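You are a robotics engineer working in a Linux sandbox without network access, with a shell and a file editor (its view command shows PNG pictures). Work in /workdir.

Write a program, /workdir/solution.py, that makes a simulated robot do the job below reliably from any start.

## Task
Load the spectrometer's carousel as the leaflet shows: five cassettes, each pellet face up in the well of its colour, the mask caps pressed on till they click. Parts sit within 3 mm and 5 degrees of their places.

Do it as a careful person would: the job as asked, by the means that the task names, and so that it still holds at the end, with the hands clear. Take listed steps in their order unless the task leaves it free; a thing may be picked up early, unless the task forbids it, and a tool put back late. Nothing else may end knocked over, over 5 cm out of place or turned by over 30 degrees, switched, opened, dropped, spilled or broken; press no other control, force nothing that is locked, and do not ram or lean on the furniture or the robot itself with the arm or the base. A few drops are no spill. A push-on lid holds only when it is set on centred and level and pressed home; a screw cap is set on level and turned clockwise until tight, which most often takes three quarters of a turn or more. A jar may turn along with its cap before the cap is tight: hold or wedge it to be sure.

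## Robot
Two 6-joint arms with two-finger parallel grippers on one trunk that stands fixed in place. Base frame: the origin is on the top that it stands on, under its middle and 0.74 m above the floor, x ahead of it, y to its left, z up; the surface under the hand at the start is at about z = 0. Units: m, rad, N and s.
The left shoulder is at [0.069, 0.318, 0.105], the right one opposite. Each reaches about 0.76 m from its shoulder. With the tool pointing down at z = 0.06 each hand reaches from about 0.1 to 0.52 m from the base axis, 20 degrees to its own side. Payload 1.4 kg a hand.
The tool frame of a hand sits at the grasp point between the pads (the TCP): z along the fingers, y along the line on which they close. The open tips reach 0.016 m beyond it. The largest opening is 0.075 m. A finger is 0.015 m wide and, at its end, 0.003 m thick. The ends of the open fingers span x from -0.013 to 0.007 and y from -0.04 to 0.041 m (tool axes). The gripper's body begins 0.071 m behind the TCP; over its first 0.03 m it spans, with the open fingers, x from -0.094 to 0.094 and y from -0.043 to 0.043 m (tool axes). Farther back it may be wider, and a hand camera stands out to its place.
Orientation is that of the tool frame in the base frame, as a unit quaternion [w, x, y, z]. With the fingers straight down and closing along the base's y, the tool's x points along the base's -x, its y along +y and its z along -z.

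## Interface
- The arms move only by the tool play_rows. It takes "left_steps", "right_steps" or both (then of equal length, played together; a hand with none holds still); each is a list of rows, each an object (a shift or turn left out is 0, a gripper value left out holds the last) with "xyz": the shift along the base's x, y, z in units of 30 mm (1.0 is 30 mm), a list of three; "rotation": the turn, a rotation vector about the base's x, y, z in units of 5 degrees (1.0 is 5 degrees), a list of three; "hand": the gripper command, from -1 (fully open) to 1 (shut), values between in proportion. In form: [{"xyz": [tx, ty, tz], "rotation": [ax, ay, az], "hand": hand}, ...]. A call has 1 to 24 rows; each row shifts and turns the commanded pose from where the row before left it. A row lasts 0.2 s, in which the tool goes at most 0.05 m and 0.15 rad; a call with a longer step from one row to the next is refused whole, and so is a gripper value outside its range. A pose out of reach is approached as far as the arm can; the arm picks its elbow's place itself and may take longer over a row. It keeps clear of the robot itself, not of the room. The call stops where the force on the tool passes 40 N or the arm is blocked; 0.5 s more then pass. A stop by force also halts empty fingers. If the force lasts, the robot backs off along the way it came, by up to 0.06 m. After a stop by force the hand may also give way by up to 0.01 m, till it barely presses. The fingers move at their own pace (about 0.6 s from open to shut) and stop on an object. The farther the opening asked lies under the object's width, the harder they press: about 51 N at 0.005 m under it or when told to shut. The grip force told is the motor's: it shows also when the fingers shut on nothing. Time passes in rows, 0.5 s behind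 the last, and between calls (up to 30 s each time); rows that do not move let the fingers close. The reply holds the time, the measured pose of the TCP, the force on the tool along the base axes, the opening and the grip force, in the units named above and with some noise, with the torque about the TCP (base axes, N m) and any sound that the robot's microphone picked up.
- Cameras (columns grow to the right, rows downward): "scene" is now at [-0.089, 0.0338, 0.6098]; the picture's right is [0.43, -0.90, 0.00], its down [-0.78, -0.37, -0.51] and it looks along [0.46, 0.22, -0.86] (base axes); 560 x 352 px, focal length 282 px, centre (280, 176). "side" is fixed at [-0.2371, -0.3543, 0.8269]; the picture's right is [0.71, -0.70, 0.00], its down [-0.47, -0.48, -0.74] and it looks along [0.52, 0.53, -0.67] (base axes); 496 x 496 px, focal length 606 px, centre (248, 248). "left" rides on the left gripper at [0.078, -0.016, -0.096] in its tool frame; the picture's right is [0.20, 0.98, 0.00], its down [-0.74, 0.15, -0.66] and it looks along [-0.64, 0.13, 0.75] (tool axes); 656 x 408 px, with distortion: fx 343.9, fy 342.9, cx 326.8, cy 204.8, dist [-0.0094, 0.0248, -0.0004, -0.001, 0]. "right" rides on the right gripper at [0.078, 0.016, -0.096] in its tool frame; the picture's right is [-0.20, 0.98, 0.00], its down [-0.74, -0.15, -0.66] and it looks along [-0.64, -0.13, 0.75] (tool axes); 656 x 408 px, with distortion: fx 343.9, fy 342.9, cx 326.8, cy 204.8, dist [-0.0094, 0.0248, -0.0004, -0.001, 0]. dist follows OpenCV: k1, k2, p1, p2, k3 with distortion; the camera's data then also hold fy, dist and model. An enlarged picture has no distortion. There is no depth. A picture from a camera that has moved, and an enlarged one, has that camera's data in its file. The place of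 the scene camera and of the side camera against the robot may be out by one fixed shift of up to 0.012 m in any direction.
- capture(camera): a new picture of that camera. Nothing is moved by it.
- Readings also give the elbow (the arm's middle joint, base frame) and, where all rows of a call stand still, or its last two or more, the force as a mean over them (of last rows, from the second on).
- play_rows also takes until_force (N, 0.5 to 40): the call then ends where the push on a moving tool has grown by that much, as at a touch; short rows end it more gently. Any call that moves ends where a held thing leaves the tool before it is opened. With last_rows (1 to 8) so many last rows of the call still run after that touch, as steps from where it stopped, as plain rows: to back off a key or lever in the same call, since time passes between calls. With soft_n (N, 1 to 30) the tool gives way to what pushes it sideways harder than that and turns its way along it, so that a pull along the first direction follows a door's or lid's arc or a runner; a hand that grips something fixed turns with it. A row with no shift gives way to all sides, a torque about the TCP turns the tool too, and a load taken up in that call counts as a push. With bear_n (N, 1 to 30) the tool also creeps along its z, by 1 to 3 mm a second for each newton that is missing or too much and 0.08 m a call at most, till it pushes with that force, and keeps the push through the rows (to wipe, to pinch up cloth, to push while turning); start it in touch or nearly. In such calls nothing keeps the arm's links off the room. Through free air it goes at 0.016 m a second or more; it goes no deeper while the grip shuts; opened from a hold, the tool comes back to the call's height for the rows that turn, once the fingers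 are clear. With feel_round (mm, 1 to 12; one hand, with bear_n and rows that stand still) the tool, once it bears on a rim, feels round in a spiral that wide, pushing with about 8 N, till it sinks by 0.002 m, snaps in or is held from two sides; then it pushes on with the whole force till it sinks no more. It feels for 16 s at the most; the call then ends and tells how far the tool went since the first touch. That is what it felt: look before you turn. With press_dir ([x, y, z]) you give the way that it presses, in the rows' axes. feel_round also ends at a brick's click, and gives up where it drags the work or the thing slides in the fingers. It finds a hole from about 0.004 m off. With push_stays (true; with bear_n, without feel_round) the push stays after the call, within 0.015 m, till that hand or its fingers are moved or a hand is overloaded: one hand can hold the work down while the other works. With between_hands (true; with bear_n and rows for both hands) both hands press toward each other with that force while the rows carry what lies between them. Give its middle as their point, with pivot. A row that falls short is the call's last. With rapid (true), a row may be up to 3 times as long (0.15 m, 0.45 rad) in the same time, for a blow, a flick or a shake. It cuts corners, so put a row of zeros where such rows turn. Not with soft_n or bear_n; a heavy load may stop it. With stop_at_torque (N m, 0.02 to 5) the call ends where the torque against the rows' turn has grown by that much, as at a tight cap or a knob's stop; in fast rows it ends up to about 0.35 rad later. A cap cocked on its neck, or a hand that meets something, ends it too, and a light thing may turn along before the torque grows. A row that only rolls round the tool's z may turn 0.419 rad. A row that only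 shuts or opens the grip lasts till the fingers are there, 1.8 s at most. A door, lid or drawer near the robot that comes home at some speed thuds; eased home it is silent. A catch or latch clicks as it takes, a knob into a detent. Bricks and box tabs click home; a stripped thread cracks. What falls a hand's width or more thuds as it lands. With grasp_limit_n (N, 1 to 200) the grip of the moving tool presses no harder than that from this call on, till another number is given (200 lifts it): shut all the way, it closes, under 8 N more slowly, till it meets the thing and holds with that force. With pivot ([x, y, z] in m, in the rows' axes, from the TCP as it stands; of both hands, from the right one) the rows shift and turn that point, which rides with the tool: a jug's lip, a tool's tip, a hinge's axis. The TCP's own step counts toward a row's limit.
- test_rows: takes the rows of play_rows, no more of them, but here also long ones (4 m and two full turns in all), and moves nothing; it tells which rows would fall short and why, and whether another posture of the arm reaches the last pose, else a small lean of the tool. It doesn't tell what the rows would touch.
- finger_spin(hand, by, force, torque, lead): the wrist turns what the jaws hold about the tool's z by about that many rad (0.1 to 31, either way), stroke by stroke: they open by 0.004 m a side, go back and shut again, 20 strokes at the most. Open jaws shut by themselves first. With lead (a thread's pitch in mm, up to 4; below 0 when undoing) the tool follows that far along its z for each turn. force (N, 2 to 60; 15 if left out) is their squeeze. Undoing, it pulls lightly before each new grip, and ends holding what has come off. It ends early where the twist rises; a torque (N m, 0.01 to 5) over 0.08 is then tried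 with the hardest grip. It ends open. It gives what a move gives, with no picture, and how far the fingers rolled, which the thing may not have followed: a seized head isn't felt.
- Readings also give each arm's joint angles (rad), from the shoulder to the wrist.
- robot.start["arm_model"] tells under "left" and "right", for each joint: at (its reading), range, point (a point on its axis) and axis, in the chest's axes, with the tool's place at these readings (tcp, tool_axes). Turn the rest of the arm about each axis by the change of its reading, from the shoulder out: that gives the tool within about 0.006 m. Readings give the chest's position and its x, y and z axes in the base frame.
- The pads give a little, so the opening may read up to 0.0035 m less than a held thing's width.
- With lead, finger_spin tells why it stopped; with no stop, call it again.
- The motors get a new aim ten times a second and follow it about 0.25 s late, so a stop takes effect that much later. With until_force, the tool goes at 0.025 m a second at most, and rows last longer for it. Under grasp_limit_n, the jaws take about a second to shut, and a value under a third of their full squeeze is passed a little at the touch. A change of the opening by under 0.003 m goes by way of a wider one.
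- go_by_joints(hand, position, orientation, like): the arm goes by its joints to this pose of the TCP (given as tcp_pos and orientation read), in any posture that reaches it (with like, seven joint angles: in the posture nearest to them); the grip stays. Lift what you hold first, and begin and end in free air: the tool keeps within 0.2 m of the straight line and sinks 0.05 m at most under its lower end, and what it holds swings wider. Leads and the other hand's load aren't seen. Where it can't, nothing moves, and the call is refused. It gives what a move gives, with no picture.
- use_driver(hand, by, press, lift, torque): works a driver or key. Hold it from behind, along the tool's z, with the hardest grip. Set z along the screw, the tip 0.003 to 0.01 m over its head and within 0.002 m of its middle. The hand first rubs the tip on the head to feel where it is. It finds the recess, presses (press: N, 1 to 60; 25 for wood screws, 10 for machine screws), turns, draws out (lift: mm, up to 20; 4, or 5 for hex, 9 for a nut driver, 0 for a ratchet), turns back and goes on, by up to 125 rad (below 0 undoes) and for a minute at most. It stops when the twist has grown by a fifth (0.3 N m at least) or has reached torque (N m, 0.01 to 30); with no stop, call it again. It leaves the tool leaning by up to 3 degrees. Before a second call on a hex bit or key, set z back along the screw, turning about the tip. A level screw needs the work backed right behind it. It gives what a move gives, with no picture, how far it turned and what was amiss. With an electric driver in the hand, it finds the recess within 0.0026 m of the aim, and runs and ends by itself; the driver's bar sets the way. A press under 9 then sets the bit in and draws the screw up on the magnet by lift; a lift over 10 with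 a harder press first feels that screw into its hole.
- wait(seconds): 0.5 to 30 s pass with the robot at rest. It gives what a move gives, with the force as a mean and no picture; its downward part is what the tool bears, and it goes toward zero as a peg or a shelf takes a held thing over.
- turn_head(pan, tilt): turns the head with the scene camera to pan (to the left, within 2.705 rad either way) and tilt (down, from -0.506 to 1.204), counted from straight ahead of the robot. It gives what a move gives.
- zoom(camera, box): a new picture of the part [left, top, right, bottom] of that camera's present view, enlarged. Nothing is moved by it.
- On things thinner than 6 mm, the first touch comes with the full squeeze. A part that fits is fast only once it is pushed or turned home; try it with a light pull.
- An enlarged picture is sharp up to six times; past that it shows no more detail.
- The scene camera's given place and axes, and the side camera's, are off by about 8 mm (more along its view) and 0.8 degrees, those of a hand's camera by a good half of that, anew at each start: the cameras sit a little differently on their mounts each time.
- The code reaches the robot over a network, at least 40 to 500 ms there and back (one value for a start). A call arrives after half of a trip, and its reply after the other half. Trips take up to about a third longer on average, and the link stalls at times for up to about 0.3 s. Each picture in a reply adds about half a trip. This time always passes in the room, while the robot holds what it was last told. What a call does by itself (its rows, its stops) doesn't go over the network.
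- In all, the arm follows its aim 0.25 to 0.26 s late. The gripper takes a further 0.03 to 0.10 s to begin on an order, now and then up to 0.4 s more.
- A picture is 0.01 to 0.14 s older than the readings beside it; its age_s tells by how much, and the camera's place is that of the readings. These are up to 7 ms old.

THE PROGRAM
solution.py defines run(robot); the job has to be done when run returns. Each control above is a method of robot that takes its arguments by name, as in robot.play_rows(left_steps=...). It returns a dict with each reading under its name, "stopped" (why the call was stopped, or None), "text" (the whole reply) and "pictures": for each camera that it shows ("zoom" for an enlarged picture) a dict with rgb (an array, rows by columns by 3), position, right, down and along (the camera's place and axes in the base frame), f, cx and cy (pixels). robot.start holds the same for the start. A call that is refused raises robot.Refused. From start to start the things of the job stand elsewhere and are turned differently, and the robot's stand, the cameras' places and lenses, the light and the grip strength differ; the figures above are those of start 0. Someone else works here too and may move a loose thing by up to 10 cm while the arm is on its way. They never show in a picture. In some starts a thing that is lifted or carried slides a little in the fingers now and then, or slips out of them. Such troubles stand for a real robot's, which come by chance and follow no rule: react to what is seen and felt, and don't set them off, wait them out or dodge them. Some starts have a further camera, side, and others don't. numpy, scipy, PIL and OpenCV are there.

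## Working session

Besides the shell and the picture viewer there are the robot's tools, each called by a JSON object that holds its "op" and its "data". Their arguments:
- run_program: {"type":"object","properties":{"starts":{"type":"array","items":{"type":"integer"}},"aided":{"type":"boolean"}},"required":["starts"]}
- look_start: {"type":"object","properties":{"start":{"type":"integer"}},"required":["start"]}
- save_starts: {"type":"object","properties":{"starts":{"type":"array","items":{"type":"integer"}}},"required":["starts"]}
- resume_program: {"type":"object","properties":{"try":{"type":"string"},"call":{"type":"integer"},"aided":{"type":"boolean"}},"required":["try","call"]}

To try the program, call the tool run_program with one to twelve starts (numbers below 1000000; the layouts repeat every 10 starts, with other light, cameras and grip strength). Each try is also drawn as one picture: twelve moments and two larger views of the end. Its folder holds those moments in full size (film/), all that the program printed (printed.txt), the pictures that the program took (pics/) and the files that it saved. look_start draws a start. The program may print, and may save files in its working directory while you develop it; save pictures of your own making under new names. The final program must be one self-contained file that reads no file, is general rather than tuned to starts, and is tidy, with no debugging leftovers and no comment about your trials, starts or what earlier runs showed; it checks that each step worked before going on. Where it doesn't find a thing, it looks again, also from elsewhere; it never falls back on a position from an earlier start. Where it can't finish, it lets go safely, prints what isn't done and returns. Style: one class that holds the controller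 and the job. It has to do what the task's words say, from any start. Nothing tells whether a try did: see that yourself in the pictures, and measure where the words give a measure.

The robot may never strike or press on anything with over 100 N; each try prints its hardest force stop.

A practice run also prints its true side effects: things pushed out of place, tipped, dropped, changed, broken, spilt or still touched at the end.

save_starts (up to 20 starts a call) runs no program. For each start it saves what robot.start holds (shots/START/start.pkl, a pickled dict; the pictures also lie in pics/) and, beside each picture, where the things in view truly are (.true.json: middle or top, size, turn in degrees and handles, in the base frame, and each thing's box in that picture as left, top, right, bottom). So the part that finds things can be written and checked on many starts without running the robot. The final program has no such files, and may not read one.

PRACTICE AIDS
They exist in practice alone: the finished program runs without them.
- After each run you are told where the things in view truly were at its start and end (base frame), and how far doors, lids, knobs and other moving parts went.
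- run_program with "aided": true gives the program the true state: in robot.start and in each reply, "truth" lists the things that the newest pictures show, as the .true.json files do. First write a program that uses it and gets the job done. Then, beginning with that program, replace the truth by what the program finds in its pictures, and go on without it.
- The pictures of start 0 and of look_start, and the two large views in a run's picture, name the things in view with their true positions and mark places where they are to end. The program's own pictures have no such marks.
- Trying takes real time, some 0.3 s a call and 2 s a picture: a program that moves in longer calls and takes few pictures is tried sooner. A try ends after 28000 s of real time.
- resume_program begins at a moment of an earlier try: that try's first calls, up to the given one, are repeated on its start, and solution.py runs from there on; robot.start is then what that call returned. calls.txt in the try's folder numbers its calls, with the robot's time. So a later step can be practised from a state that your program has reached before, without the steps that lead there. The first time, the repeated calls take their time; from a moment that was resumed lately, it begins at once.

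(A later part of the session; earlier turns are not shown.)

```bash
cd /workdir/dev; ls; wc -l src/*.py; cat src/a_head.py src/b_model.py
```

```text
ba.py
ba1.py
ba2.py
ba3.py
base0.py
base1.py
build.sh
calls.py
crop.py
dv.py
dv2.py
e1.py
e2.py
e3.py
e4.py
e5.py
e6.py
ed1.py
ed2.py
ed3.py
f.sh
f1.py
f2.py
fin.py
hs.py
kin.py
km.py
lay.py
ld.py
mp.py
ms.py
o1.py
o10.py
o2.py
o3.py
o4.py
o5.py
o6.py
o7.py
o8.py
o9.py
plot.py
pv.py
rec.sh
sh.py
sl.py
src
src_v1
src_v2
src_v3
sub.py
t1.py
t_collect.py
t_dbg.py
t_e1.py
t_e2.py
t_e3.py
t_h1.py
t_h2.py
t_p.py
t_scan.py
tb.py
tb2.py
tc.py
tf.py
tl.py
tm.py
to.py
tp.py
tq.py
tq2.py
tv.py
ud.py
x1.py
x2.py
x3.py
x4.py
   221 src/a_head.py
    91 src/b_model.py
   308 src/c_vision.py
   336 src/d_map.py
   137 src/e_motion.py
   267 src/f_plan.py
   221 src/g_skill.py
   206 src/h_job.py
     4 src/z_run.py
  1791 total
"""Loads the spectrometer's carousel in the leaflet's order: bodies, supports, pellets, mask caps.

Every thing is found by fitting its outline to the edges in a picture. One Kalman filter holds the
places of the things together with the errors of the arms and cameras, so each picture also
calibrates the robot. Lengths are in metres, angles in radians; the table top is z = 0.
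"""
from itertools import islice, product
from types import SimpleNamespace as Record

import cv2
import numpy as np
from scipy.optimize import linear_sum_assignment
from scipy.spatial.transform import Rotation

UP = np.array([0.0, 0.0, 1.0])

# The arms. Joints: swing, shoulder, elbow, wrist pitch, wrist yaw, roll.
SIDE = {"left": 1, "right": -1}
FOOT = {arm: np.array([0.06, 0.3 * side, 0.0]) for arm, side in SIDE.items()}
LINKS = ((2, (0.02, 0, 0.105)), (1, (0, 0, 0.264)), (1, (-0.06, 0, 0.245)),
         (1, (0, 0, 0.074)), (0, (0, 0, 0)), (2, (0.044, 0, 0.1663)))
LINK_RADII = np.array([40, 40, 40, 40, 40, 40, 40, 40, 50, 62, 62, 52, 40, 40, 40]) / 1000
LOWER = np.array([-2.53, -1.49, 0.55, -1.49, -1.49, -2.01])
UPPER = np.array([2.53, 2.01, 3.0, 1.49, 1.49, 2.01])
STIFFNESS = np.array([80.0, 80.0, 80.0, 10.0, 10.0, 10.0])
LAG = np.array([0.007, 0.005, 0.006, 0.018, 0.016, 0.011])
LAG_PER_LOAD = np.array([0.0, 0.0027, 0.0024, 0.0, 0.0, 0.0])
SWING, SHOULDER = np.eye(6)[:2]
FOLDED = np.array([0.0, -0.62, 2.08, 1.42, 0.0, 0.0])
WIDEST = 0.075
PAD = np.array([-0.003, 0.0, 0.016])
FINGERTIP = np.array([0.005, 0.039, 0.016])
LEANS = np.arange(-0.6, 1.05, 0.1)
HEADINGS = np.radians(np.arange(-150, 151, 10))
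CRUISE = 0.058
STEADY_ELBOW = 0.72

# The robot's own guard: balls (x, y, z, radius) on one side of the hand, the first two on its finger, are
# kept from rods (end, end, radius) in the pole and the feet.
GUARDED = np.array([(-6, 0, -9, 24), (-9, 7, -61, 32), (-78, 44, -73, 31), (-5, 33, -72, 18),
                    (-44, 0, -110, 40), (-44, 0, -160, 38)]) / 1000
OWN_PARTS = [((0.03, 0, 0), (-0.166, 0, 0.55), 0.016), ((0, 0, 0.02), (0, 0, 0.024), 0.047)]
OWN_PARTS += [(foot + (0, -0.072, 0.044), foot + (0, 0.072, 0.044), 0.03) for foot in FOOT.values()]
OWN_PARTS += [(foot, foot + 0.105 * UP, 0.025) for foot in FOOT.values()]

# What the filter holds for each camera, with the spread expected before any picture.
SHIFT, TILT, MOUNT_SHIFT, MOUNT_TURN = slice(0, 3), slice(3, 6), slice(6, 9), slice(9, 12)
OFFSET, FLEX, DRIFT = slice(12, 18), slice(18, 24), slice(24, 30)
ARM_SPREAD = np.r_[0.015, 0.015, 0.006, 0.012, 0.012, 0.0, 0.004, 0.004, 0.006, [0.01] * 3,
                   0.02, 0.012, 0.012, 0.05, 0.05, 0.05, 0.0, 0.001, 0.001, 0.015, 0.015, 0.0,
                   0.002, 0.001, 0.001, 0.002, 0.002, 0.002]
SCENE_SPREAD = np.r_[0.002, 0.002, 0.008, 0.002, 0.002, 0.002, 0.006, 0.006, 0.01, [0.012] * 3]
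GATE = 4.5
BLOCK = {"left": slice(0, 30), "right": slice(30, 60), "scene": slice(60, 72)}

# The map of bare table.
CELL = 0.01
GROUND = np.dstack(np.meshgrid(np.arange(-0.75, 1.05, CELL), np.arange(-1.25, 1.25, CELL), [0.0],
                               indexing="ij"))


def shape(radius, height, circles, under=None, wall=(), chamfer=0.0, **more):
    """A round thing, with points on its edges as seen from above and, turned over, from below.

    Circles are (radius, height, side): 0 on top, 1 outside, -1 inside; its rim is the first.
    """
    spans = {0: np.arange(0, 360, 10), 1: np.arange(-80, 81, 10), -1: np.arange(120, 241, 10)}
    flank = np.linspace(*wall) if wall else np.zeros(0)
    r, z, angle, side, flank = np.moveaxis([
        [(r, z, np.radians(angle), side, 0) for r, z, side in edges for angle in spans[side]]
        + [(radius, z, 0, 0, hand) for z in heights for hand in (-1, 1)]
        for edges, heights in ((circles, flank), (under or circles, height - flank))], -1, 0)
    return Record(radius=radius, height=height, edges=np.array([r, z, chamfer * (z == chamfer)]), angle=angle[0],
                  side=side[0], flank=flank[0], rim=np.arange(r.shape[1]) < 36, **more)


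# face: radius at which the colour shows; hold: height of the fingertips on the part; drag: the push
# (N) under which it slides without tipping; entries and seat: heights of its foot in the carousel
# where it meets a guide and where it rests.
KINDS = {
    "well": shape(0.033, 0.008, [(0.033, 0.008, 0), (0.0285, 0.008, 0), (0.0265, 0.006, -1), (0.033, 0.0, 1)],
                  face=0.031, seat=0.022),
    "body": shape(0.026, 0.032, [(0.02255, 0.032, 0), (0.02085, 0.032, 0), (0.026, 0.0241, 1), (0.026, 0.002, 1)],
                  [(0.0244, 0.032, 0), (0.0244, 0.032, 0), (0.026, 0.0079, 1), (0.02255, 0.0, 1)],
                  (0.004, 0.022, 5), 0.002, face=0.0217, hold=0.011, drag=0.4, entries=[0.030], seat=0.022),
    "support": shape(0.01945, 0.039, [(0.01945, 0.039, 0), (0.01745, 0.039, 0), (0.01945, 0.0025, 1)],
                     [(0.01945, 0.0365, 0), (0.017, 0.039, 0), (0.01945, 0.0, 1)],
                     (0.005, 0.036, 9), 0.0025, face=0.008, hold=0.0295, drag=1.0, entries=[0.054], seat=0.026),
    "pellet": shape(0.0157, 0.0107, [(0.0157, 0.0107, 0), (0.0158, 0.0054, 1)], [(0.0158, 0.0107, 0), (0.0157, 0.0, 1)],
                    (0.006, 0.01, 2), face=0.008, hold=0.0035, drag=6.0, entries=[0.065], seat=0.062),
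    "cap": shape(0.0273, 0.0306, [(0.0273, 0.0306, 0), (0.0146, 0.0306, 0), (0.0273, 0.0008, 1)],
                 [(0.0273, 0.0306, 0), (0.0255, 0.0306, 0), (0.0273, 0.0, 1)],
                 (0.003, 0.028, 7), face=0.021, hold=0.012, drag=2.0, entries=[0.067, 0.054], seat=0.046),
}
ORDER = ("body", "support", "pellet", "cap")
PITCH_RADIUS, DISC_RADIUS = 0.07, 0.108
LYING = [np.array([np.cos(angle), np.sin(angle), 0.0]) for angle in np.radians(np.arange(0, 360, 8))]
PERCHES = (0.024, 0.04, 0.06)
ROLLING = 0.006
PATIENCE = 36

# Redness, yellowness and brightness against the table's.
TONES = {"green": (-0.72, 0.16, -0.17), "black": (-0.03, -0.16, -1.15), "orange": (0.45, 0.56, -0.22),
         "white": (-0.06, -0.13, 0.33), "red": (0.74, -0.03, -0.9)}


def norm(vectors):
    return np.linalg.norm(vectors, axis=-1)


def unit(vectors):
    return vectors / (norm(vectors)[..., None] + 1e-12)


def wrapped(angle):
    return (angle + np.pi) % (2 * np.pi) - np.pi


def from_rod(points, start, end):
    """The distances of points from a straight piece between two ends."""
    along = np.subtract(end, start)
    share = ((points - start) * along).sum(-1) / (along * along).sum(-1)
    return norm(points - start - share.clip(0, 1)[..., None] * along)


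def any_plan(plans):
    return next(filter(None, plans), None)


def cheapest(plans):
    return min(filter(None, plans), key=lambda plan: plan.cost, default=None)


def spin(vector):
    return Rotation.from_rotvec(vector).as_matrix()


def turn(axis, angle):
    """Rotation matrices about the x, y or z axis (0, 1, 2)."""
    matrix = np.zeros(np.shape(angle) + (3, 3))
    i, j = (axis + 1) % 3, (axis + 2) % 3
    matrix[..., axis, axis] = 1
    matrix[..., i, i] = matrix[..., j, j] = np.cos(angle)
    matrix[..., j, i], matrix[..., i, j] = np.sin(angle), -np.sin(angle)
    return matrix


def attitude(heading, lean, roll=0.0):
    """Tool axes with the fingers leaning from straight down toward a heading."""
    return turn(2, heading) @ turn(1, np.pi - lean) @ turn(2, roll)


def folded(joints, share=1.0):
    """A posture drawn in toward the folded one, at the same swing."""
    return joints + share * (FOLDED - joints) * (1 - SWING)


def half_height(form, upward):
    """Half the height that a thing takes up when its axis has this upward part."""
    return form.height / 2 * abs(upward) + form.radius * np.sqrt(max(0.0, 1 - upward ** 2))


def resting(axis):
    """The nearest of the ways in which a thing's axis can point when it rests on the table."""
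    return np.sign(axis[2]) * UP if abs(axis[2]) > 0.5 else unit(axis * (1, 1, 0))


def held_as(part, foot, axis, aside=False):
    """A part's place in a tool's frame, with the lean of the tool at which the part is upright."""
    axis = unit(axis * (1, 0, 1))
    return Record(part=part, foot=foot, axis=axis, lean=np.arctan2(-axis[0], -axis[2]), aside=aside)


def forward(joints):
    """The ends of the links, the TCP last, and the tool's axes, seen from the arm's foot."""
    axes, place, places = np.eye(3), np.zeros(3), []
    for j, (axis, link) in enumerate(LINKS):
        axes = axes @ turn(axis, joints[..., j])
        place = place + axes @ link
        places.append(place)
    return np.stack(places, -2), axes


def inverse(place, axes):
    """The elbow-up joints for a tool pose seen from the arm's foot; NaN where there are none."""
    wrist = place - axes @ LINKS[5][1]
    swing = np.arctan2(wrist[..., 1], wrist[..., 0])
    local = turn(2, -swing) @ axes
    pitch = (np.arctan2(local[..., 0, 2], local[..., 2, 2]) + 1) % (2 * np.pi) - 1
    out = norm(wrist[..., :2]) - 0.02 - 0.074 * np.sin(pitch)
    high = wrist[..., 2] - 0.105 - 0.074 * np.cos(pitch)
    upper, fore = 0.264, np.hypot(0.06, 0.245)
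    cosine = (out ** 2 + high ** 2 - upper ** 2 - fore ** 2) / (2 * upper * fore)
    bend = np.arccos(np.where(abs(cosine) <= 1, cosine, np.nan))
    shoulder = np.arctan2(out, high) - np.arctan2(fore * np.sin(bend), upper + fore * cosine)
    elbow = bend + np.arctan2(0.06, 0.245)
    return np.stack([swing, shoulder, elbow, pitch - shoulder - elbow,
                     -np.arcsin(np.clip(local[..., 1, 2], -1, 1)),
                     np.arctan2(local[..., 1, 0], local[..., 1, 1])], -1)


def weight(joints):
    """Roughly the torque of the arm's own weight on each joint (N m)."""
    pitch, yaw = joints[..., 1:4].sum(-1), joints[..., 4]
    wrist = np.sin(pitch) * (0.4 + 0.65 * np.cos(yaw))
    elbow = wrist + 4.0 * np.sin(joints[..., 1] + joints[..., 2] - 0.24)
    shoulder = elbow + 7.5 * np.sin(joints[..., 1])
    return np.stack([0 * yaw, shoulder, elbow, wrist, 0.65 * np.cos(pitch) * np.sin(yaw), 0 * yaw], -1)


def finger_points(opening):
    """Points on the inner and outer faces of both fingers, in the tool's frame."""
    points = []
    for back in (0.0, 0.008, 0.018, 0.03, 0.044, 0.06, 0.076):
        width = 0.015 + 0.95 * back + 0.6 * max(0.0, back - 0.044)
        for x in np.linspace(0.005, 0.005 - width, 2 + int(width / 0.02)):
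            points += [(x, opening / 2 + y, 0.016 - back) for y in (0.0, 0.003 + 0.33 * back)]
    return np.array(points), np.array(points) * (1, -1, 1)


class CarouselLoader:
    """The controller and the job."""

    def __init__(self, robot):
        self.robot, self.reading = robot, robot.start
        self.state = np.zeros(72)
        self.spread = np.diag(np.r_[ARM_SPREAD, ARM_SPREAD, SCENE_SPREAD] ** 2)
        self.things, self.shunned, self.calibrated, self.snapped = [], [], [], False
        self.surveys, self.searches, self.search_until = 0, 0, 10
        self.tumbled, self.least_elbow, self.guard_margin = set(), STEADY_ELBOW, 0.0
        self.mount, self.command, self.table_tones = {}, {}, {camera: [] for camera in BLOCK}
        self.bare = (abs(GROUND[..., :2] - (0.18, 0)) < (0.1, 0.17)).all(-1)
        self.votes, self.inland = np.zeros((2,) + self.bare.shape)
        self.doubt = np.ones(self.bare.shape)
        self.held, self.last_view = dict.fromkeys(SIDE), dict.fromkeys(SIDE)
        self.extra_lag = {arm: np.zeros((3, 6)) for arm in SIDE}
        for arm in SIDE:
            places, axes = forward(self.joints(arm))
            picture = robot.start["pictures"][arm]
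            self.mount[arm] = (axes.T @ (picture["position"] - FOOT[arm] - places[-1]), axes.T @ self.axes_of(picture))

    # ---------------------------------------------------------------- the robot's true pose

    def joints(self, arm):
        read, sign = self.reading[arm + "_joint angles"], -SIDE[arm]
        return np.array([sign * read[0], read[1], read[3], read[4], sign * (read[5] - np.pi / 2), sign * read[6]])

    def chain(self, arm, joints, errors=None):
        """Where the ends of the links and the tool's axes truly are at these readings."""
        errors = self.state[BLOCK[arm]] if errors is None else errors
        places, axes = forward(joints + errors[OFFSET] + errors[DRIFT] + errors[FLEX] * weight(joints))
        tilt = spin(errors[TILT])
        return FOOT[arm] + errors[SHIFT] + places @ tilt.T, tilt @ axes

    def base(self, arm):
        return FOOT[arm] + self.state[BLOCK[arm]][SHIFT]

    def polar(self, arm, points):
        """The bearing and the distance of points from an arm's base."""
        away = points - self.base(arm)
        return np.arctan2(away[..., 1], away[..., 0]), norm(away[..., :2])

    def pose(self, arm, joints=None, errors=None):
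        places, axes = self.chain(arm, self.joints(arm) if joints is None else joints, errors)
        return places[..., -1, :], axes

    def solve(self, arm, place, axes):
        """The readings at which the tool truly has this pose; NaN where it is out of reach."""
        errors = self.state[BLOCK[arm]]
        tilt = spin(errors[TILT])
        unloaded = inverse((place - FOOT[arm] - errors[SHIFT]) @ tilt, tilt.T @ axes) - errors[OFFSET] - errors[DRIFT]
        joints = unloaded - errors[FLEX] * weight(unloaded - errors[FLEX] * weight(unloaded))
        return np.where(((joints >= LOWER) & (joints <= UPPER)).all(-1, keepdims=True), joints, np.nan)

    def jacobian(self, arm, joints, point):
        """How a point that rides with the tool moves with each joint."""
        places, axes = self.pose(arm, joints + 1e-5 * np.eye(7, 6))
        points = places + axes @ point
        return (points[:6] - points[6]).T / 1e-5

    @staticmethod
    def hand_points(opening):
        """Balls (x, y, z, radius) that fill the hand, in the tool's frame."""
        fingers = np.pad(np.vstack(finger_points(opening)), ((0, 0), (0, 1)))
        palm = [(x, y, -0.073, 0.018) for x in (-0.085, -0.044, -0.003) for y in (-0.028, 0, 0.028)]
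        motor = [(-0.044, 0, z, 0.034) for z in (-0.11, -0.14, -0.17)]
        stalk = [(x, 0, -0.12, 0.014) for x in (0.0, 0.03, 0.06)]
        return np.vstack([fingers, palm, motor, stalk])

    def body(self, arm, joints, opening=WIDEST, laden=True):
        """Balls that fill the hand, what it holds and, last, the links: their centres and radii."""
        places, axes = self.chain(arm, joints)
        balls = np.vstack([self.hand_points(opening), (0.091, -0.019 * SIDE[arm], -0.111, 0.019)])
        if self.held[arm] and laden:
            hold, form = self.held[arm], KINDS[self.held[arm].part.kind]
            rim = self.circle(hold.foot, form.radius, hold.axis)[::3]
            balls = np.vstack([balls, np.pad([*rim, *(rim + form.height * hold.axis)], ((0, 0), (0, 1)))])
        centres = places[..., -1:, :] + balls[:, :3] @ np.swapaxes(axes, -1, -2)
        shares = np.linspace(1, 0.2, 5)[:, None]
        links = [places[..., j:j + 1, :] * (1 - shares) + places[..., j + 1:j + 2, :] * shares for j in (2, 1, 0)]
        return np.concatenate([centres, *links], -2), np.r_[balls[:, 3], LINK_RADII]

    def camera_pose(self, view, errors):
        if view.camera in SIDE:
            place, axes = self.pose(view.camera, view.joints, errors)
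            eye, axes = place + axes @ self.mount[view.camera][0], axes @ self.mount[view.camera][1]
        else:
            eye, axes = view.given[0] + errors[SHIFT], spin(errors[TILT]) @ view.given[1]
        return eye + axes @ errors[MOUNT_SHIFT], axes @ spin(errors[MOUNT_TURN])

    def place_view(self, view):
        view.eye, view.axes = self.camera_pose(view, self.state[BLOCK[view.camera]])
```

```bash
cd /workdir/dev; cat src/c_vision.py
```

```text
    # ---------------------------------------------------------------- pictures

    def view_of(self, camera, picture):
        """A picture without distortion, with what is needed to work out where it was taken."""
        focal = np.array([picture["f"], picture.get("fy") or picture["f"]])
        centre = np.array([picture["cx"], picture["cy"]]) - 0.5
        rgb = np.ascontiguousarray(picture["rgb"][..., :3], np.uint8)
        if np.any(picture.get("dist")):
            lens = np.array([[focal[0], 0, centre[0]], [0, focal[1], centre[1]], [0, 0, 1]])
            maps = cv2.initUndistortRectifyMap(lens, np.array(picture["dist"], float), None, lens,
                                               rgb.shape[1::-1], cv2.CV_32FC1)
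            rgb = cv2.remap(rgb, *maps, cv2.INTER_CUBIC, borderMode=cv2.BORDER_REPLICATE)
        view = Record(camera=camera, rgb=rgb, focal=focal, centre=centre, levels={}, focus=None,
                      size=np.array(rgb.shape[1::-1]), covered=np.zeros(rgb.shape[:2], np.uint8),
                      given=(np.array(picture["position"]), self.axes_of(picture)))
        if camera in SIDE:
            view.joints = self.joints(camera)
        self.place_view(view)
        if camera in SIDE:
            self.cover_fingers(view, self.reading[camera + "_opening"])
        view.screens = self.screens(view)
        self.find_table(view)
        return view

    def preview(self, arm, joints):
        """The view that a hand's camera would have at a posture, without a picture."""
        picture = self.robot.start["pictures"][arm]
        view = Record(camera=arm, joints=joints, focal=np.full(2, picture["f"]), size=np.array(picture["rgb"].shape[1::-1]),
                      centre=np.array([picture["cx"], picture["cy"]]), covered=np.zeros(picture["rgb"].shape[:2], np.uint8))
        self.place_view(view)
        return view

    @staticmethod
    def axes_of(picture):
        return Rotation.from_matrix(np.array([picture[k] for k in ("right", "down", "along")]).T).as_matrix()

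    def cover_fingers(self, view, opening):
        """Marks the pixels that the hand itself takes up."""
        place, axes = self.pose(view.camera, view.joints)
        palm = np.array([(x, y, z) for x in (-0.08, 0.008) for y in (-0.05, 0.05) for z in (-0.07, -0.075)])
        for points in (*finger_points(opening), palm):
            pixels = self.project(view, place + points @ axes.T)[0]
            cv2.fillConvexPoly(view.covered, cv2.convexHull(np.int32(pixels)), 1)
        slack = np.sqrt(self.spread[BLOCK[view.camera], BLOCK[view.camera]][MOUNT_SHIFT, MOUNT_SHIFT].trace())
        view.covered = cv2.dilate(view.covered, np.ones((2 * int(2 + 1500 * slack) + 1,) * 2, np.uint8))

    def find_table(self, view):
        """Works out each pixel's tone against the table's: redness, yellowness and brightness."""
        tone = np.log(cv2.GaussianBlur(view.rgb, (0, 0), 1) + np.float32(8)) @ np.float32([[1, 0, 0], [-1, 1, 1], [0, -1, 0]])
        points, earlier = GROUND[self.bare][::5], self.table_tones[view.camera]
        samples = self.sample(view, tone, points[~self.shadowed(view, points, view.screens)])
        if len(samples) > 40 or not earlier:
            earlier.append(np.median(samples if len(samples) else tone.reshape(-1, 3), 0))
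        usual = sorted(earlier, key=lambda tone: tone[1])[len(earlier) // 2]
        samples = samples[(abs(samples - usual) < (0.05, 0.06, 0.6)).all(-1)]
        view.tone = tone - (np.median(samples, 0) if len(samples) > 40 else usual)
        view.table = (abs(view.tone - (0, 0.01, -0.15)) < (0.04, 0.06, 0.5)).all(-1) & (view.covered == 0)
        view.table &= view.rgb[..., 2] < 250

    def sample(self, view, image, points):
        """An image's values at those points that the picture shows."""
        pixels, depth = self.project(view, points)
        at = np.int32(pixels[(depth > 0.03) & self.open_at(view, pixels)] + 0.5)
        return image[at[:, 1], at[:, 0]]

    @staticmethod
    def project(view, points):
        """Pixels and depths of points."""
        local = (points - view.eye) @ view.axes
        depth = local[..., 2]
        return view.centre + view.focal * local[..., :2] / np.maximum(depth, 0.01)[..., None], depth

    @staticmethod
    def open_at(view, pixels, margin=2):
        """Whether pixels lie in the picture and off the hand."""
        inside = ((pixels > margin) & (pixels < view.size - 1 - margin)).all(-1)
        at = np.int32(np.clip(pixels, 0, view.size - 1))
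        return inside & (view.covered[at[..., 1], at[..., 0]] == 0)

    @staticmethod
    def level(view, step):
        """The picture shrunk by a factor, with its edges as complex numbers of the doubled angle."""
        if step not in view.levels:
            lab = cv2.cvtColor(view.rgb.astype(np.float32) / 255, cv2.COLOR_RGB2Lab)
            lab = np.ascontiguousarray(cv2.GaussianBlur(lab, (0, 0), 0.7 * step)[::step, ::step])
            across, down = (cv2.Scharr(lab, -1, *order) / 32 for order in ((1, 0), (0, 1)))
            doubled = ((across + 1j * down) ** 2).sum(2)
            power = abs(doubled)
            faint = max(0.5, 2.5 * np.sqrt(np.median(power)))
            thin = cv2.Canny(np.int16(across * 100), np.int16(down * 100), 50 * faint, 50 * faint,
                             L2gradient=True) > 0
            field = thin * doubled / (power + faint ** 2)
            real, imag = (3 * cv2.GaussianBlur(np.float32(part), (0, 0), 1.1) for part in (field.real, field.imag))
            field = (real + 1j * imag) / np.maximum(1, np.hypot(real, imag))
            view.levels[step] = Record(lab=lab, field=field, faint=faint)
        return view.levels[step]

    def outline(self, view, kind, foot, axis):
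        """Points on a thing's edges, their pixels, their normals there, and which face the camera."""
        form = KINDS[kind]
        below = ((view.eye - foot) * axis).sum(-1, keepdims=True) < form.height / 2
        r, z, chamfer = form.edges[:, np.int32(below[..., 0])]
        foot, axis = (foot + below * form.height * axis)[..., None, :], np.where(below, -axis, axis)[..., None, :]
        above = ((view.eye - foot) * axis).sum(-1)
        toward = view.eye - foot - above[..., None] * axis
        reach, ahead = norm(toward), unit(toward)
        aside = np.cross(axis, ahead)
        angle = form.angle + form.flank * np.arccos(np.minimum(1, form.radius / (reach + 1e-9)))
        cos, sin = np.cos(angle)[..., None], np.sin(angle)[..., None]
        before = reach * cos[..., 0] - r
        cut = chamfer * (before > above - z)
        points = foot + (r - cut)[..., None] * (cos * ahead + sin * aside) + (z - cut)[..., None] * axis
        tangents = np.where(form.flank[:, None] != 0, axis, cos * aside - sin * ahead)
        pixels, depth = self.project(view, points)
        along = self.project(view, points + 1e-4 * tangents)[0] - pixels
        normals = np.exp(1j * np.arctan2(along[..., 0], -along[..., 1]))
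        facing = np.where(form.side != 0, form.side * before > 0, (above - z > 0.12 * reach) | form.rim & (before > 0))
        facing = np.where(form.flank != 0, reach > 1.3 * form.radius, facing)
        return points, pixels, normals, facing & (depth > 0.03) & self.open_at(view, pixels)

    @staticmethod
    def shadowed(view, points, screens):
        """Which points are hidden from the camera by upright cylinders (x, y, radius, foot, top)."""
        if not len(screens):
            return np.zeros(len(points), bool)
        x, y, radius, foot, top = np.asarray(screens).T[:, :, None]
        ray = view.eye - points
        rise = np.maximum(ray[:, 2], 1e-6)
        first = np.maximum(0, (foot - points[:, 2]) / rise)
        last = np.minimum(1, (top - points[:, 2]) / rise)
        dx, dy = points[:, 0] - x, points[:, 1] - y
        nearest = np.clip(-(dx * ray[:, 0] + dy * ray[:, 1]) / (norm(ray[:, :2]) ** 2 + 1e-12), first, last)
        return ((first < last) & (np.hypot(dx + nearest * ray[:, 0], dy + nearest * ray[:, 1]) < radius)).any(0)

    def agreement(self, view, kind, feet, axes, step, use=True):
        """How well the picture's edges follow the outline at each of many poses, from -1 to 1."""
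        field = self.level(view, step).field
        _, pixels, normals, shown = self.outline(view, kind, feet, axes)
        shown = shown & use
        at = np.int32(np.clip(pixels / step + 0.5, 0, np.array(field.shape[::-1]) - 1))
        match = (field[at[..., 1], at[..., 0]] * normals.conj() ** 2).real
        return (match * shown).sum(-1) / np.maximum(shown.sum(-1), 0.6 * np.mean(use) * shown.shape[-1])

    def step_for(self, view, kind, foot):
        """The shrinking factor at which a thing's radius takes some 10 to 20 pixels."""
        size = view.focal[0] * KINDS[kind].radius / np.maximum(self.project(view, foot)[1], 0.03)
        return 2 ** np.int32(np.clip(np.log2(size / 10), 0, 3))

    def fit(self, view, kind, foot, axis=UP, screens=(), lean=0.03):
        """Moves a thing's outline onto the picture's edges, from coarse to fine.

        Returns its pose, the share of the visible outline that lies on an edge, how many points more
        do so than not, the share that is visible and the covariance of the middle of its top.
        """
        form = KINDS[kind]
        top = foot + form.height * axis
        ray, far, lean = unit(top - view.eye), norm(top - view.eye), lean if abs(axis[2]) > 0.5 else 0.25
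        prior = np.diag([0, 0, 0] + [lean ** -2] * 3) + np.pad(np.eye(3) / (0.03 * far) ** 2, (0, 3))
        offsets, change = np.arange(-3.5, 3.6, 0.5), np.zeros(6)
        steps = [step for step in (8, 4, 2, 1) if step <= self.step_for(view, kind, foot)]
        for step in sorted(2 * steps + [1], reverse=True):
            level = self.level(view, step)
            now_top, now_axis = top + change[:3], spin(change[3:]) @ axis
            points, pixels, normals, shown = self.outline(view, kind, now_top - form.height * now_axis, now_axis)
            shown &= ~self.shadowed(view, points, screens)
            if shown.sum() < 12:
                return None
            points, pixels, normals = points[shown], pixels[shown], normals[shown]
            line = (pixels[:, 0] + 1j * pixels[:, 1])[:, None] / step + normals[:, None] * offsets
            profile, left, right = (
                cv2.remap(level.lab, np.float32(at.real), np.float32(at.imag), cv2.INTER_LINEAR,
                          borderMode=cv2.BORDER_REPLICATE)
                for at in (line, line + 1j * normals[:, None], line - 1j * normals[:, None]))
            slope = norm(profile[:, 2:] - profile[:, :-2])
            skew = norm(left - right)[:, 1:-1] / 2
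            peak = (slope[:, 1:-1] >= slope[:, 2:]) & (slope[:, 1:-1] > slope[:, :-2])
            peak &= (slope > np.maximum(0.7 * level.faint, 2 * skew))[:, 1:-1]
            best = (peak * slope[:, 1:-1] ** 0.5 * np.exp(-offsets[2:-2] ** 2 / 3)).argmax(1)
            before, at, after = (slope[np.arange(len(best)), best + k] for k in range(3))
            miss = offsets[2:-2][best] + 0.25 * (before - after) / np.minimum(before - 2 * at + after, -1e-6)
            miss = np.where(peak.any(1), miss, 9.0)
            normal = np.stack([normals.real, normals.imag], 1)
            depth = (points - view.eye) @ view.axes[:, 2]
            pull = np.c_[normal * view.focal, -(normal * (pixels - view.centre)).sum(1)] @ view.axes.T
            pull = pull / depth[:, None] / step
            rows, move = np.c_[pull, np.cross(points - now_top, pull)], np.zeros(6)
            for scale in (1.5, 0.8, 0.5):
                trust = peak.any(1) * at / (at + level.faint) / (1 + ((miss - rows @ move) / scale) ** 2)
                information = rows.T @ (trust[:, None] * rows) + prior
                move = np.linalg.solve(information, rows.T @ (trust * miss) - prior @ change)
            change += move
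        top, axis = top + change[:3], spin(change[3:]) @ axis
        slack = 0.5 + 0.00025 * view.focal[0] / far
        pixel = far / view.focal[0]
        spread = (np.linalg.inv(information)[:3, :3] + np.eye(3) * (0.00015 ** 2 + (0.5 * pixel) ** 2)
                  + np.outer(ray, ray) * (far * (0.003 + 0.25 * pixel / form.radius)) ** 2)
        hits = abs(miss - rows @ move) < slack
        return Record(kind=kind, top=top, axis=axis, foot=top - form.height * axis, spread=spread,
                      quality=hits.mean(), evidence=hits.sum() - (~hits).sum(), shown=shown.mean())

    def refit(self, view, fit, screens=()):
        """Fits a thing again as it would rest. A kind that may have tumbled is also tried end for end, and rolled."""
        axis, middle, half = resting(fit.axis), (fit.foot + fit.top) / 2, KINDS[fit.kind].height / 2
        rolls = np.unique(np.outer((-0.004, 0, 0.004), np.cross(axis, UP)), axis=0)
        fits = (self.fit(view, fit.kind, middle + roll - half * way, way, screens)
                for roll in rolls for way in (axis, -axis)[:1 + (fit.kind in self.tumbled)])
        return max(filter(None, fits), key=lambda fit: fit.evidence + 2 * fit.axis[2], default=None)

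    def search(self, view, kind, axes, anchor, normal=UP, within=None, screens=(), most=10):
        """Fits for the likeliest places of a thing that rests with its axis in one of some ways.

        It is sought on a plane through an anchor: all over the picture, or else within some pixels of that point.
        """
        form, found, tall = KINDS[kind], [], 2 * half_height(KINDS[kind], axes[0][2]) * UP
        use, steps = True, (1, 2, 4, 8)
        if within:
            steps = (max(1, self.step_for(view, kind, anchor) // (1 if axes[0][2] else 2)),)
            use = ~self.shadowed(view, self.outline(view, kind, self.foot_over(kind, anchor, axes[0]), axes[0])[0], screens)
        for step in steps:
            pixels = np.dstack(np.meshgrid(*(np.arange(0, size, 1.5 * step) for size in view.size)))
            rays = np.dstack([(pixels - view.centre) / view.focal, np.ones(pixels.shape[:2])]) @ view.axes.T
            depth = (view.eye - anchor - tall) @ normal / np.maximum(-rays @ normal, 1e-6)
            ground = view.eye + rays * depth[..., None] - tall
            tried = (depth > 0.04) & (depth < view.focal[0] * form.radius / 6)
            if within:
                tried &= norm(pixels - self.project(view, anchor + tall)[0]) < within + 2 * step
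                tried &= norm(ground - anchor) < DISC_RADIUS
            else:
                tried &= (self.step_for(view, kind, ground) == step) & self.in_reach(ground)
                tried &= (unit(rays)[..., 2] < -0.3) & (view.focus is None or norm(ground - view.focus) < 0.15)
                tried &= self.stands_out(view, kind, step)[np.int32(pixels[..., 1]), np.int32(pixels[..., 0])]
            scores = np.zeros((len(axes), *depth.shape), np.float32)
            for score, axis in zip(scores, axes if tried.any() else ()):
                batches = np.array_split(self.foot_over(kind, ground[tried], axis), 1 + tried.sum() // 500)
                score[tried] = np.concatenate([self.agreement(view, kind, batch, axis, step, use) for batch in batches])
            score = scores.max(0)
            peaks = (score > 0.22) & (score == cv2.dilate(score, np.ones((5, 5), np.uint8)))
            found += zip(score[peaks], ground[peaks], np.array(axes)[scores.argmax(0)[peaks]])
        found.sort(key=lambda entry: -entry[0])
        fits = (self.fit(view, kind, self.foot_over(kind, at, axis), axis, screens) for _, at, axis in found[:most])
        return [fit for fit in fits if fit]

    @staticmethod
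    def in_reach(points):
        return np.minimum(*(norm(points[..., :2] - foot[:2]) for foot in FOOT.values())) < 0.86

    def stands_out(self, view, kind, step):
        """Pixels that could be the middle of such a thing: not table, but with table or edges near."""
        def share(mask, size):
            return cv2.blur(np.float32(mask), (size * step + 1,) * 2)

        likely = (share(view.table, 12) < 0.6) & (view.covered == 0)
        if kind == "well":
            return likely & (share(self.tinted(view.tone, "body"), 10) > 0.6) & (share(view.table, 200) > 0.03)
        if kind != "pellet":
            likely &= share(self.tinted(view.tone, kind), 24) > 0.25
        return likely & (share(view.table, 64) > 0.12)

    @staticmethod
    def tinted(tones, kind):
        red, yellow = tones[..., 0], tones[..., 1]
        if kind == "support":
            return (yellow < -0.45) & (red < -0.25)
        if kind == "cap":
            return (yellow > 0.1) & (red > -0.15) & (red < 0.35) & (red < yellow)
        return (abs(red + 0.08) < 0.17) & (abs(yellow + 0.19) < 0.2)

    @staticmethod
    def circle(centre, radius, axis=UP):
        first = unit(np.cross(axis, (0.6, 0.8, 0.01)))
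        angles = np.radians(np.arange(0, 360, 10))[:, None]
        return centre + radius * (np.cos(angles) * first + np.sin(angles) * np.cross(axis, first))

    def colour_of(self, view, fit, screens=(), expected=None):
        """The colour of a fitted thing, or None where it doesn't look like its kind.

        A thing that is expected is judged more leniently. A pellet that hides its face is taken for a missing one.
        """
        form = KINDS[fit.kind]
        radii = (form.face, 0.0125)[:1 + (fit.kind == "pellet")]
        points = np.vstack([self.circle(fit.top, radius, fit.axis) for radius in radii])
        if fit.axis[2] < 0.5:
            points = self.circle((fit.top + fit.foot) / 2, form.height / 3, unit(view.eye - fit.top))
        face = self.sample(view, view.tone, points[~self.shadowed(view, points, screens)])
        if len(face) < 6:
            return None
        if fit.kind not in ("well", "pellet"):
            return "plain" if self.tinted(face, fit.kind).mean() > 0.4 else None
        if fit.axis[2] < 0.5:
            known = [thing.colour for thing in self.things if thing.kind == "pellet"]
            return expected or next((colour for colour in TONES if colour not in known), None)
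        strict = expected is None
        scale = (0.33, 0.27, 0.5) if strict else (0.45, 0.38, 0.9)
        misses = {name: norm((face - tone) / scale) for name, tone in TONES.items()}
        name = min(TONES, key=lambda name: np.median(misses[name]))
        if name == "white" and np.percentile(face[:, 2], 70) < (0.0 if strict else -0.3):
            return None
        if strict and fit.kind == "pellet" and np.median(abs(face[:, 2] - np.median(face[:, 2]))) > 0.09:
            return None
        return name if np.mean(misses[name] < 1) > (0.7 if fit.kind == "pellet" else 0.35) else None

    def table_around(self, view, fit):
        """The share of table among what shows round a thing's foot."""
        x, y, radius, low, top = self.cylinder(fit, (fit.foot, fit.axis))
        ring = self.circle(np.array([x, y, low]), radius + 0.007)
        ring = ring[~self.shadowed(view, ring, [(x, y, radius + 0.002, low, top)])]
        return (self.sample(view, view.table, ring).sum() + 0.5) / (len(ring) + 1)
```

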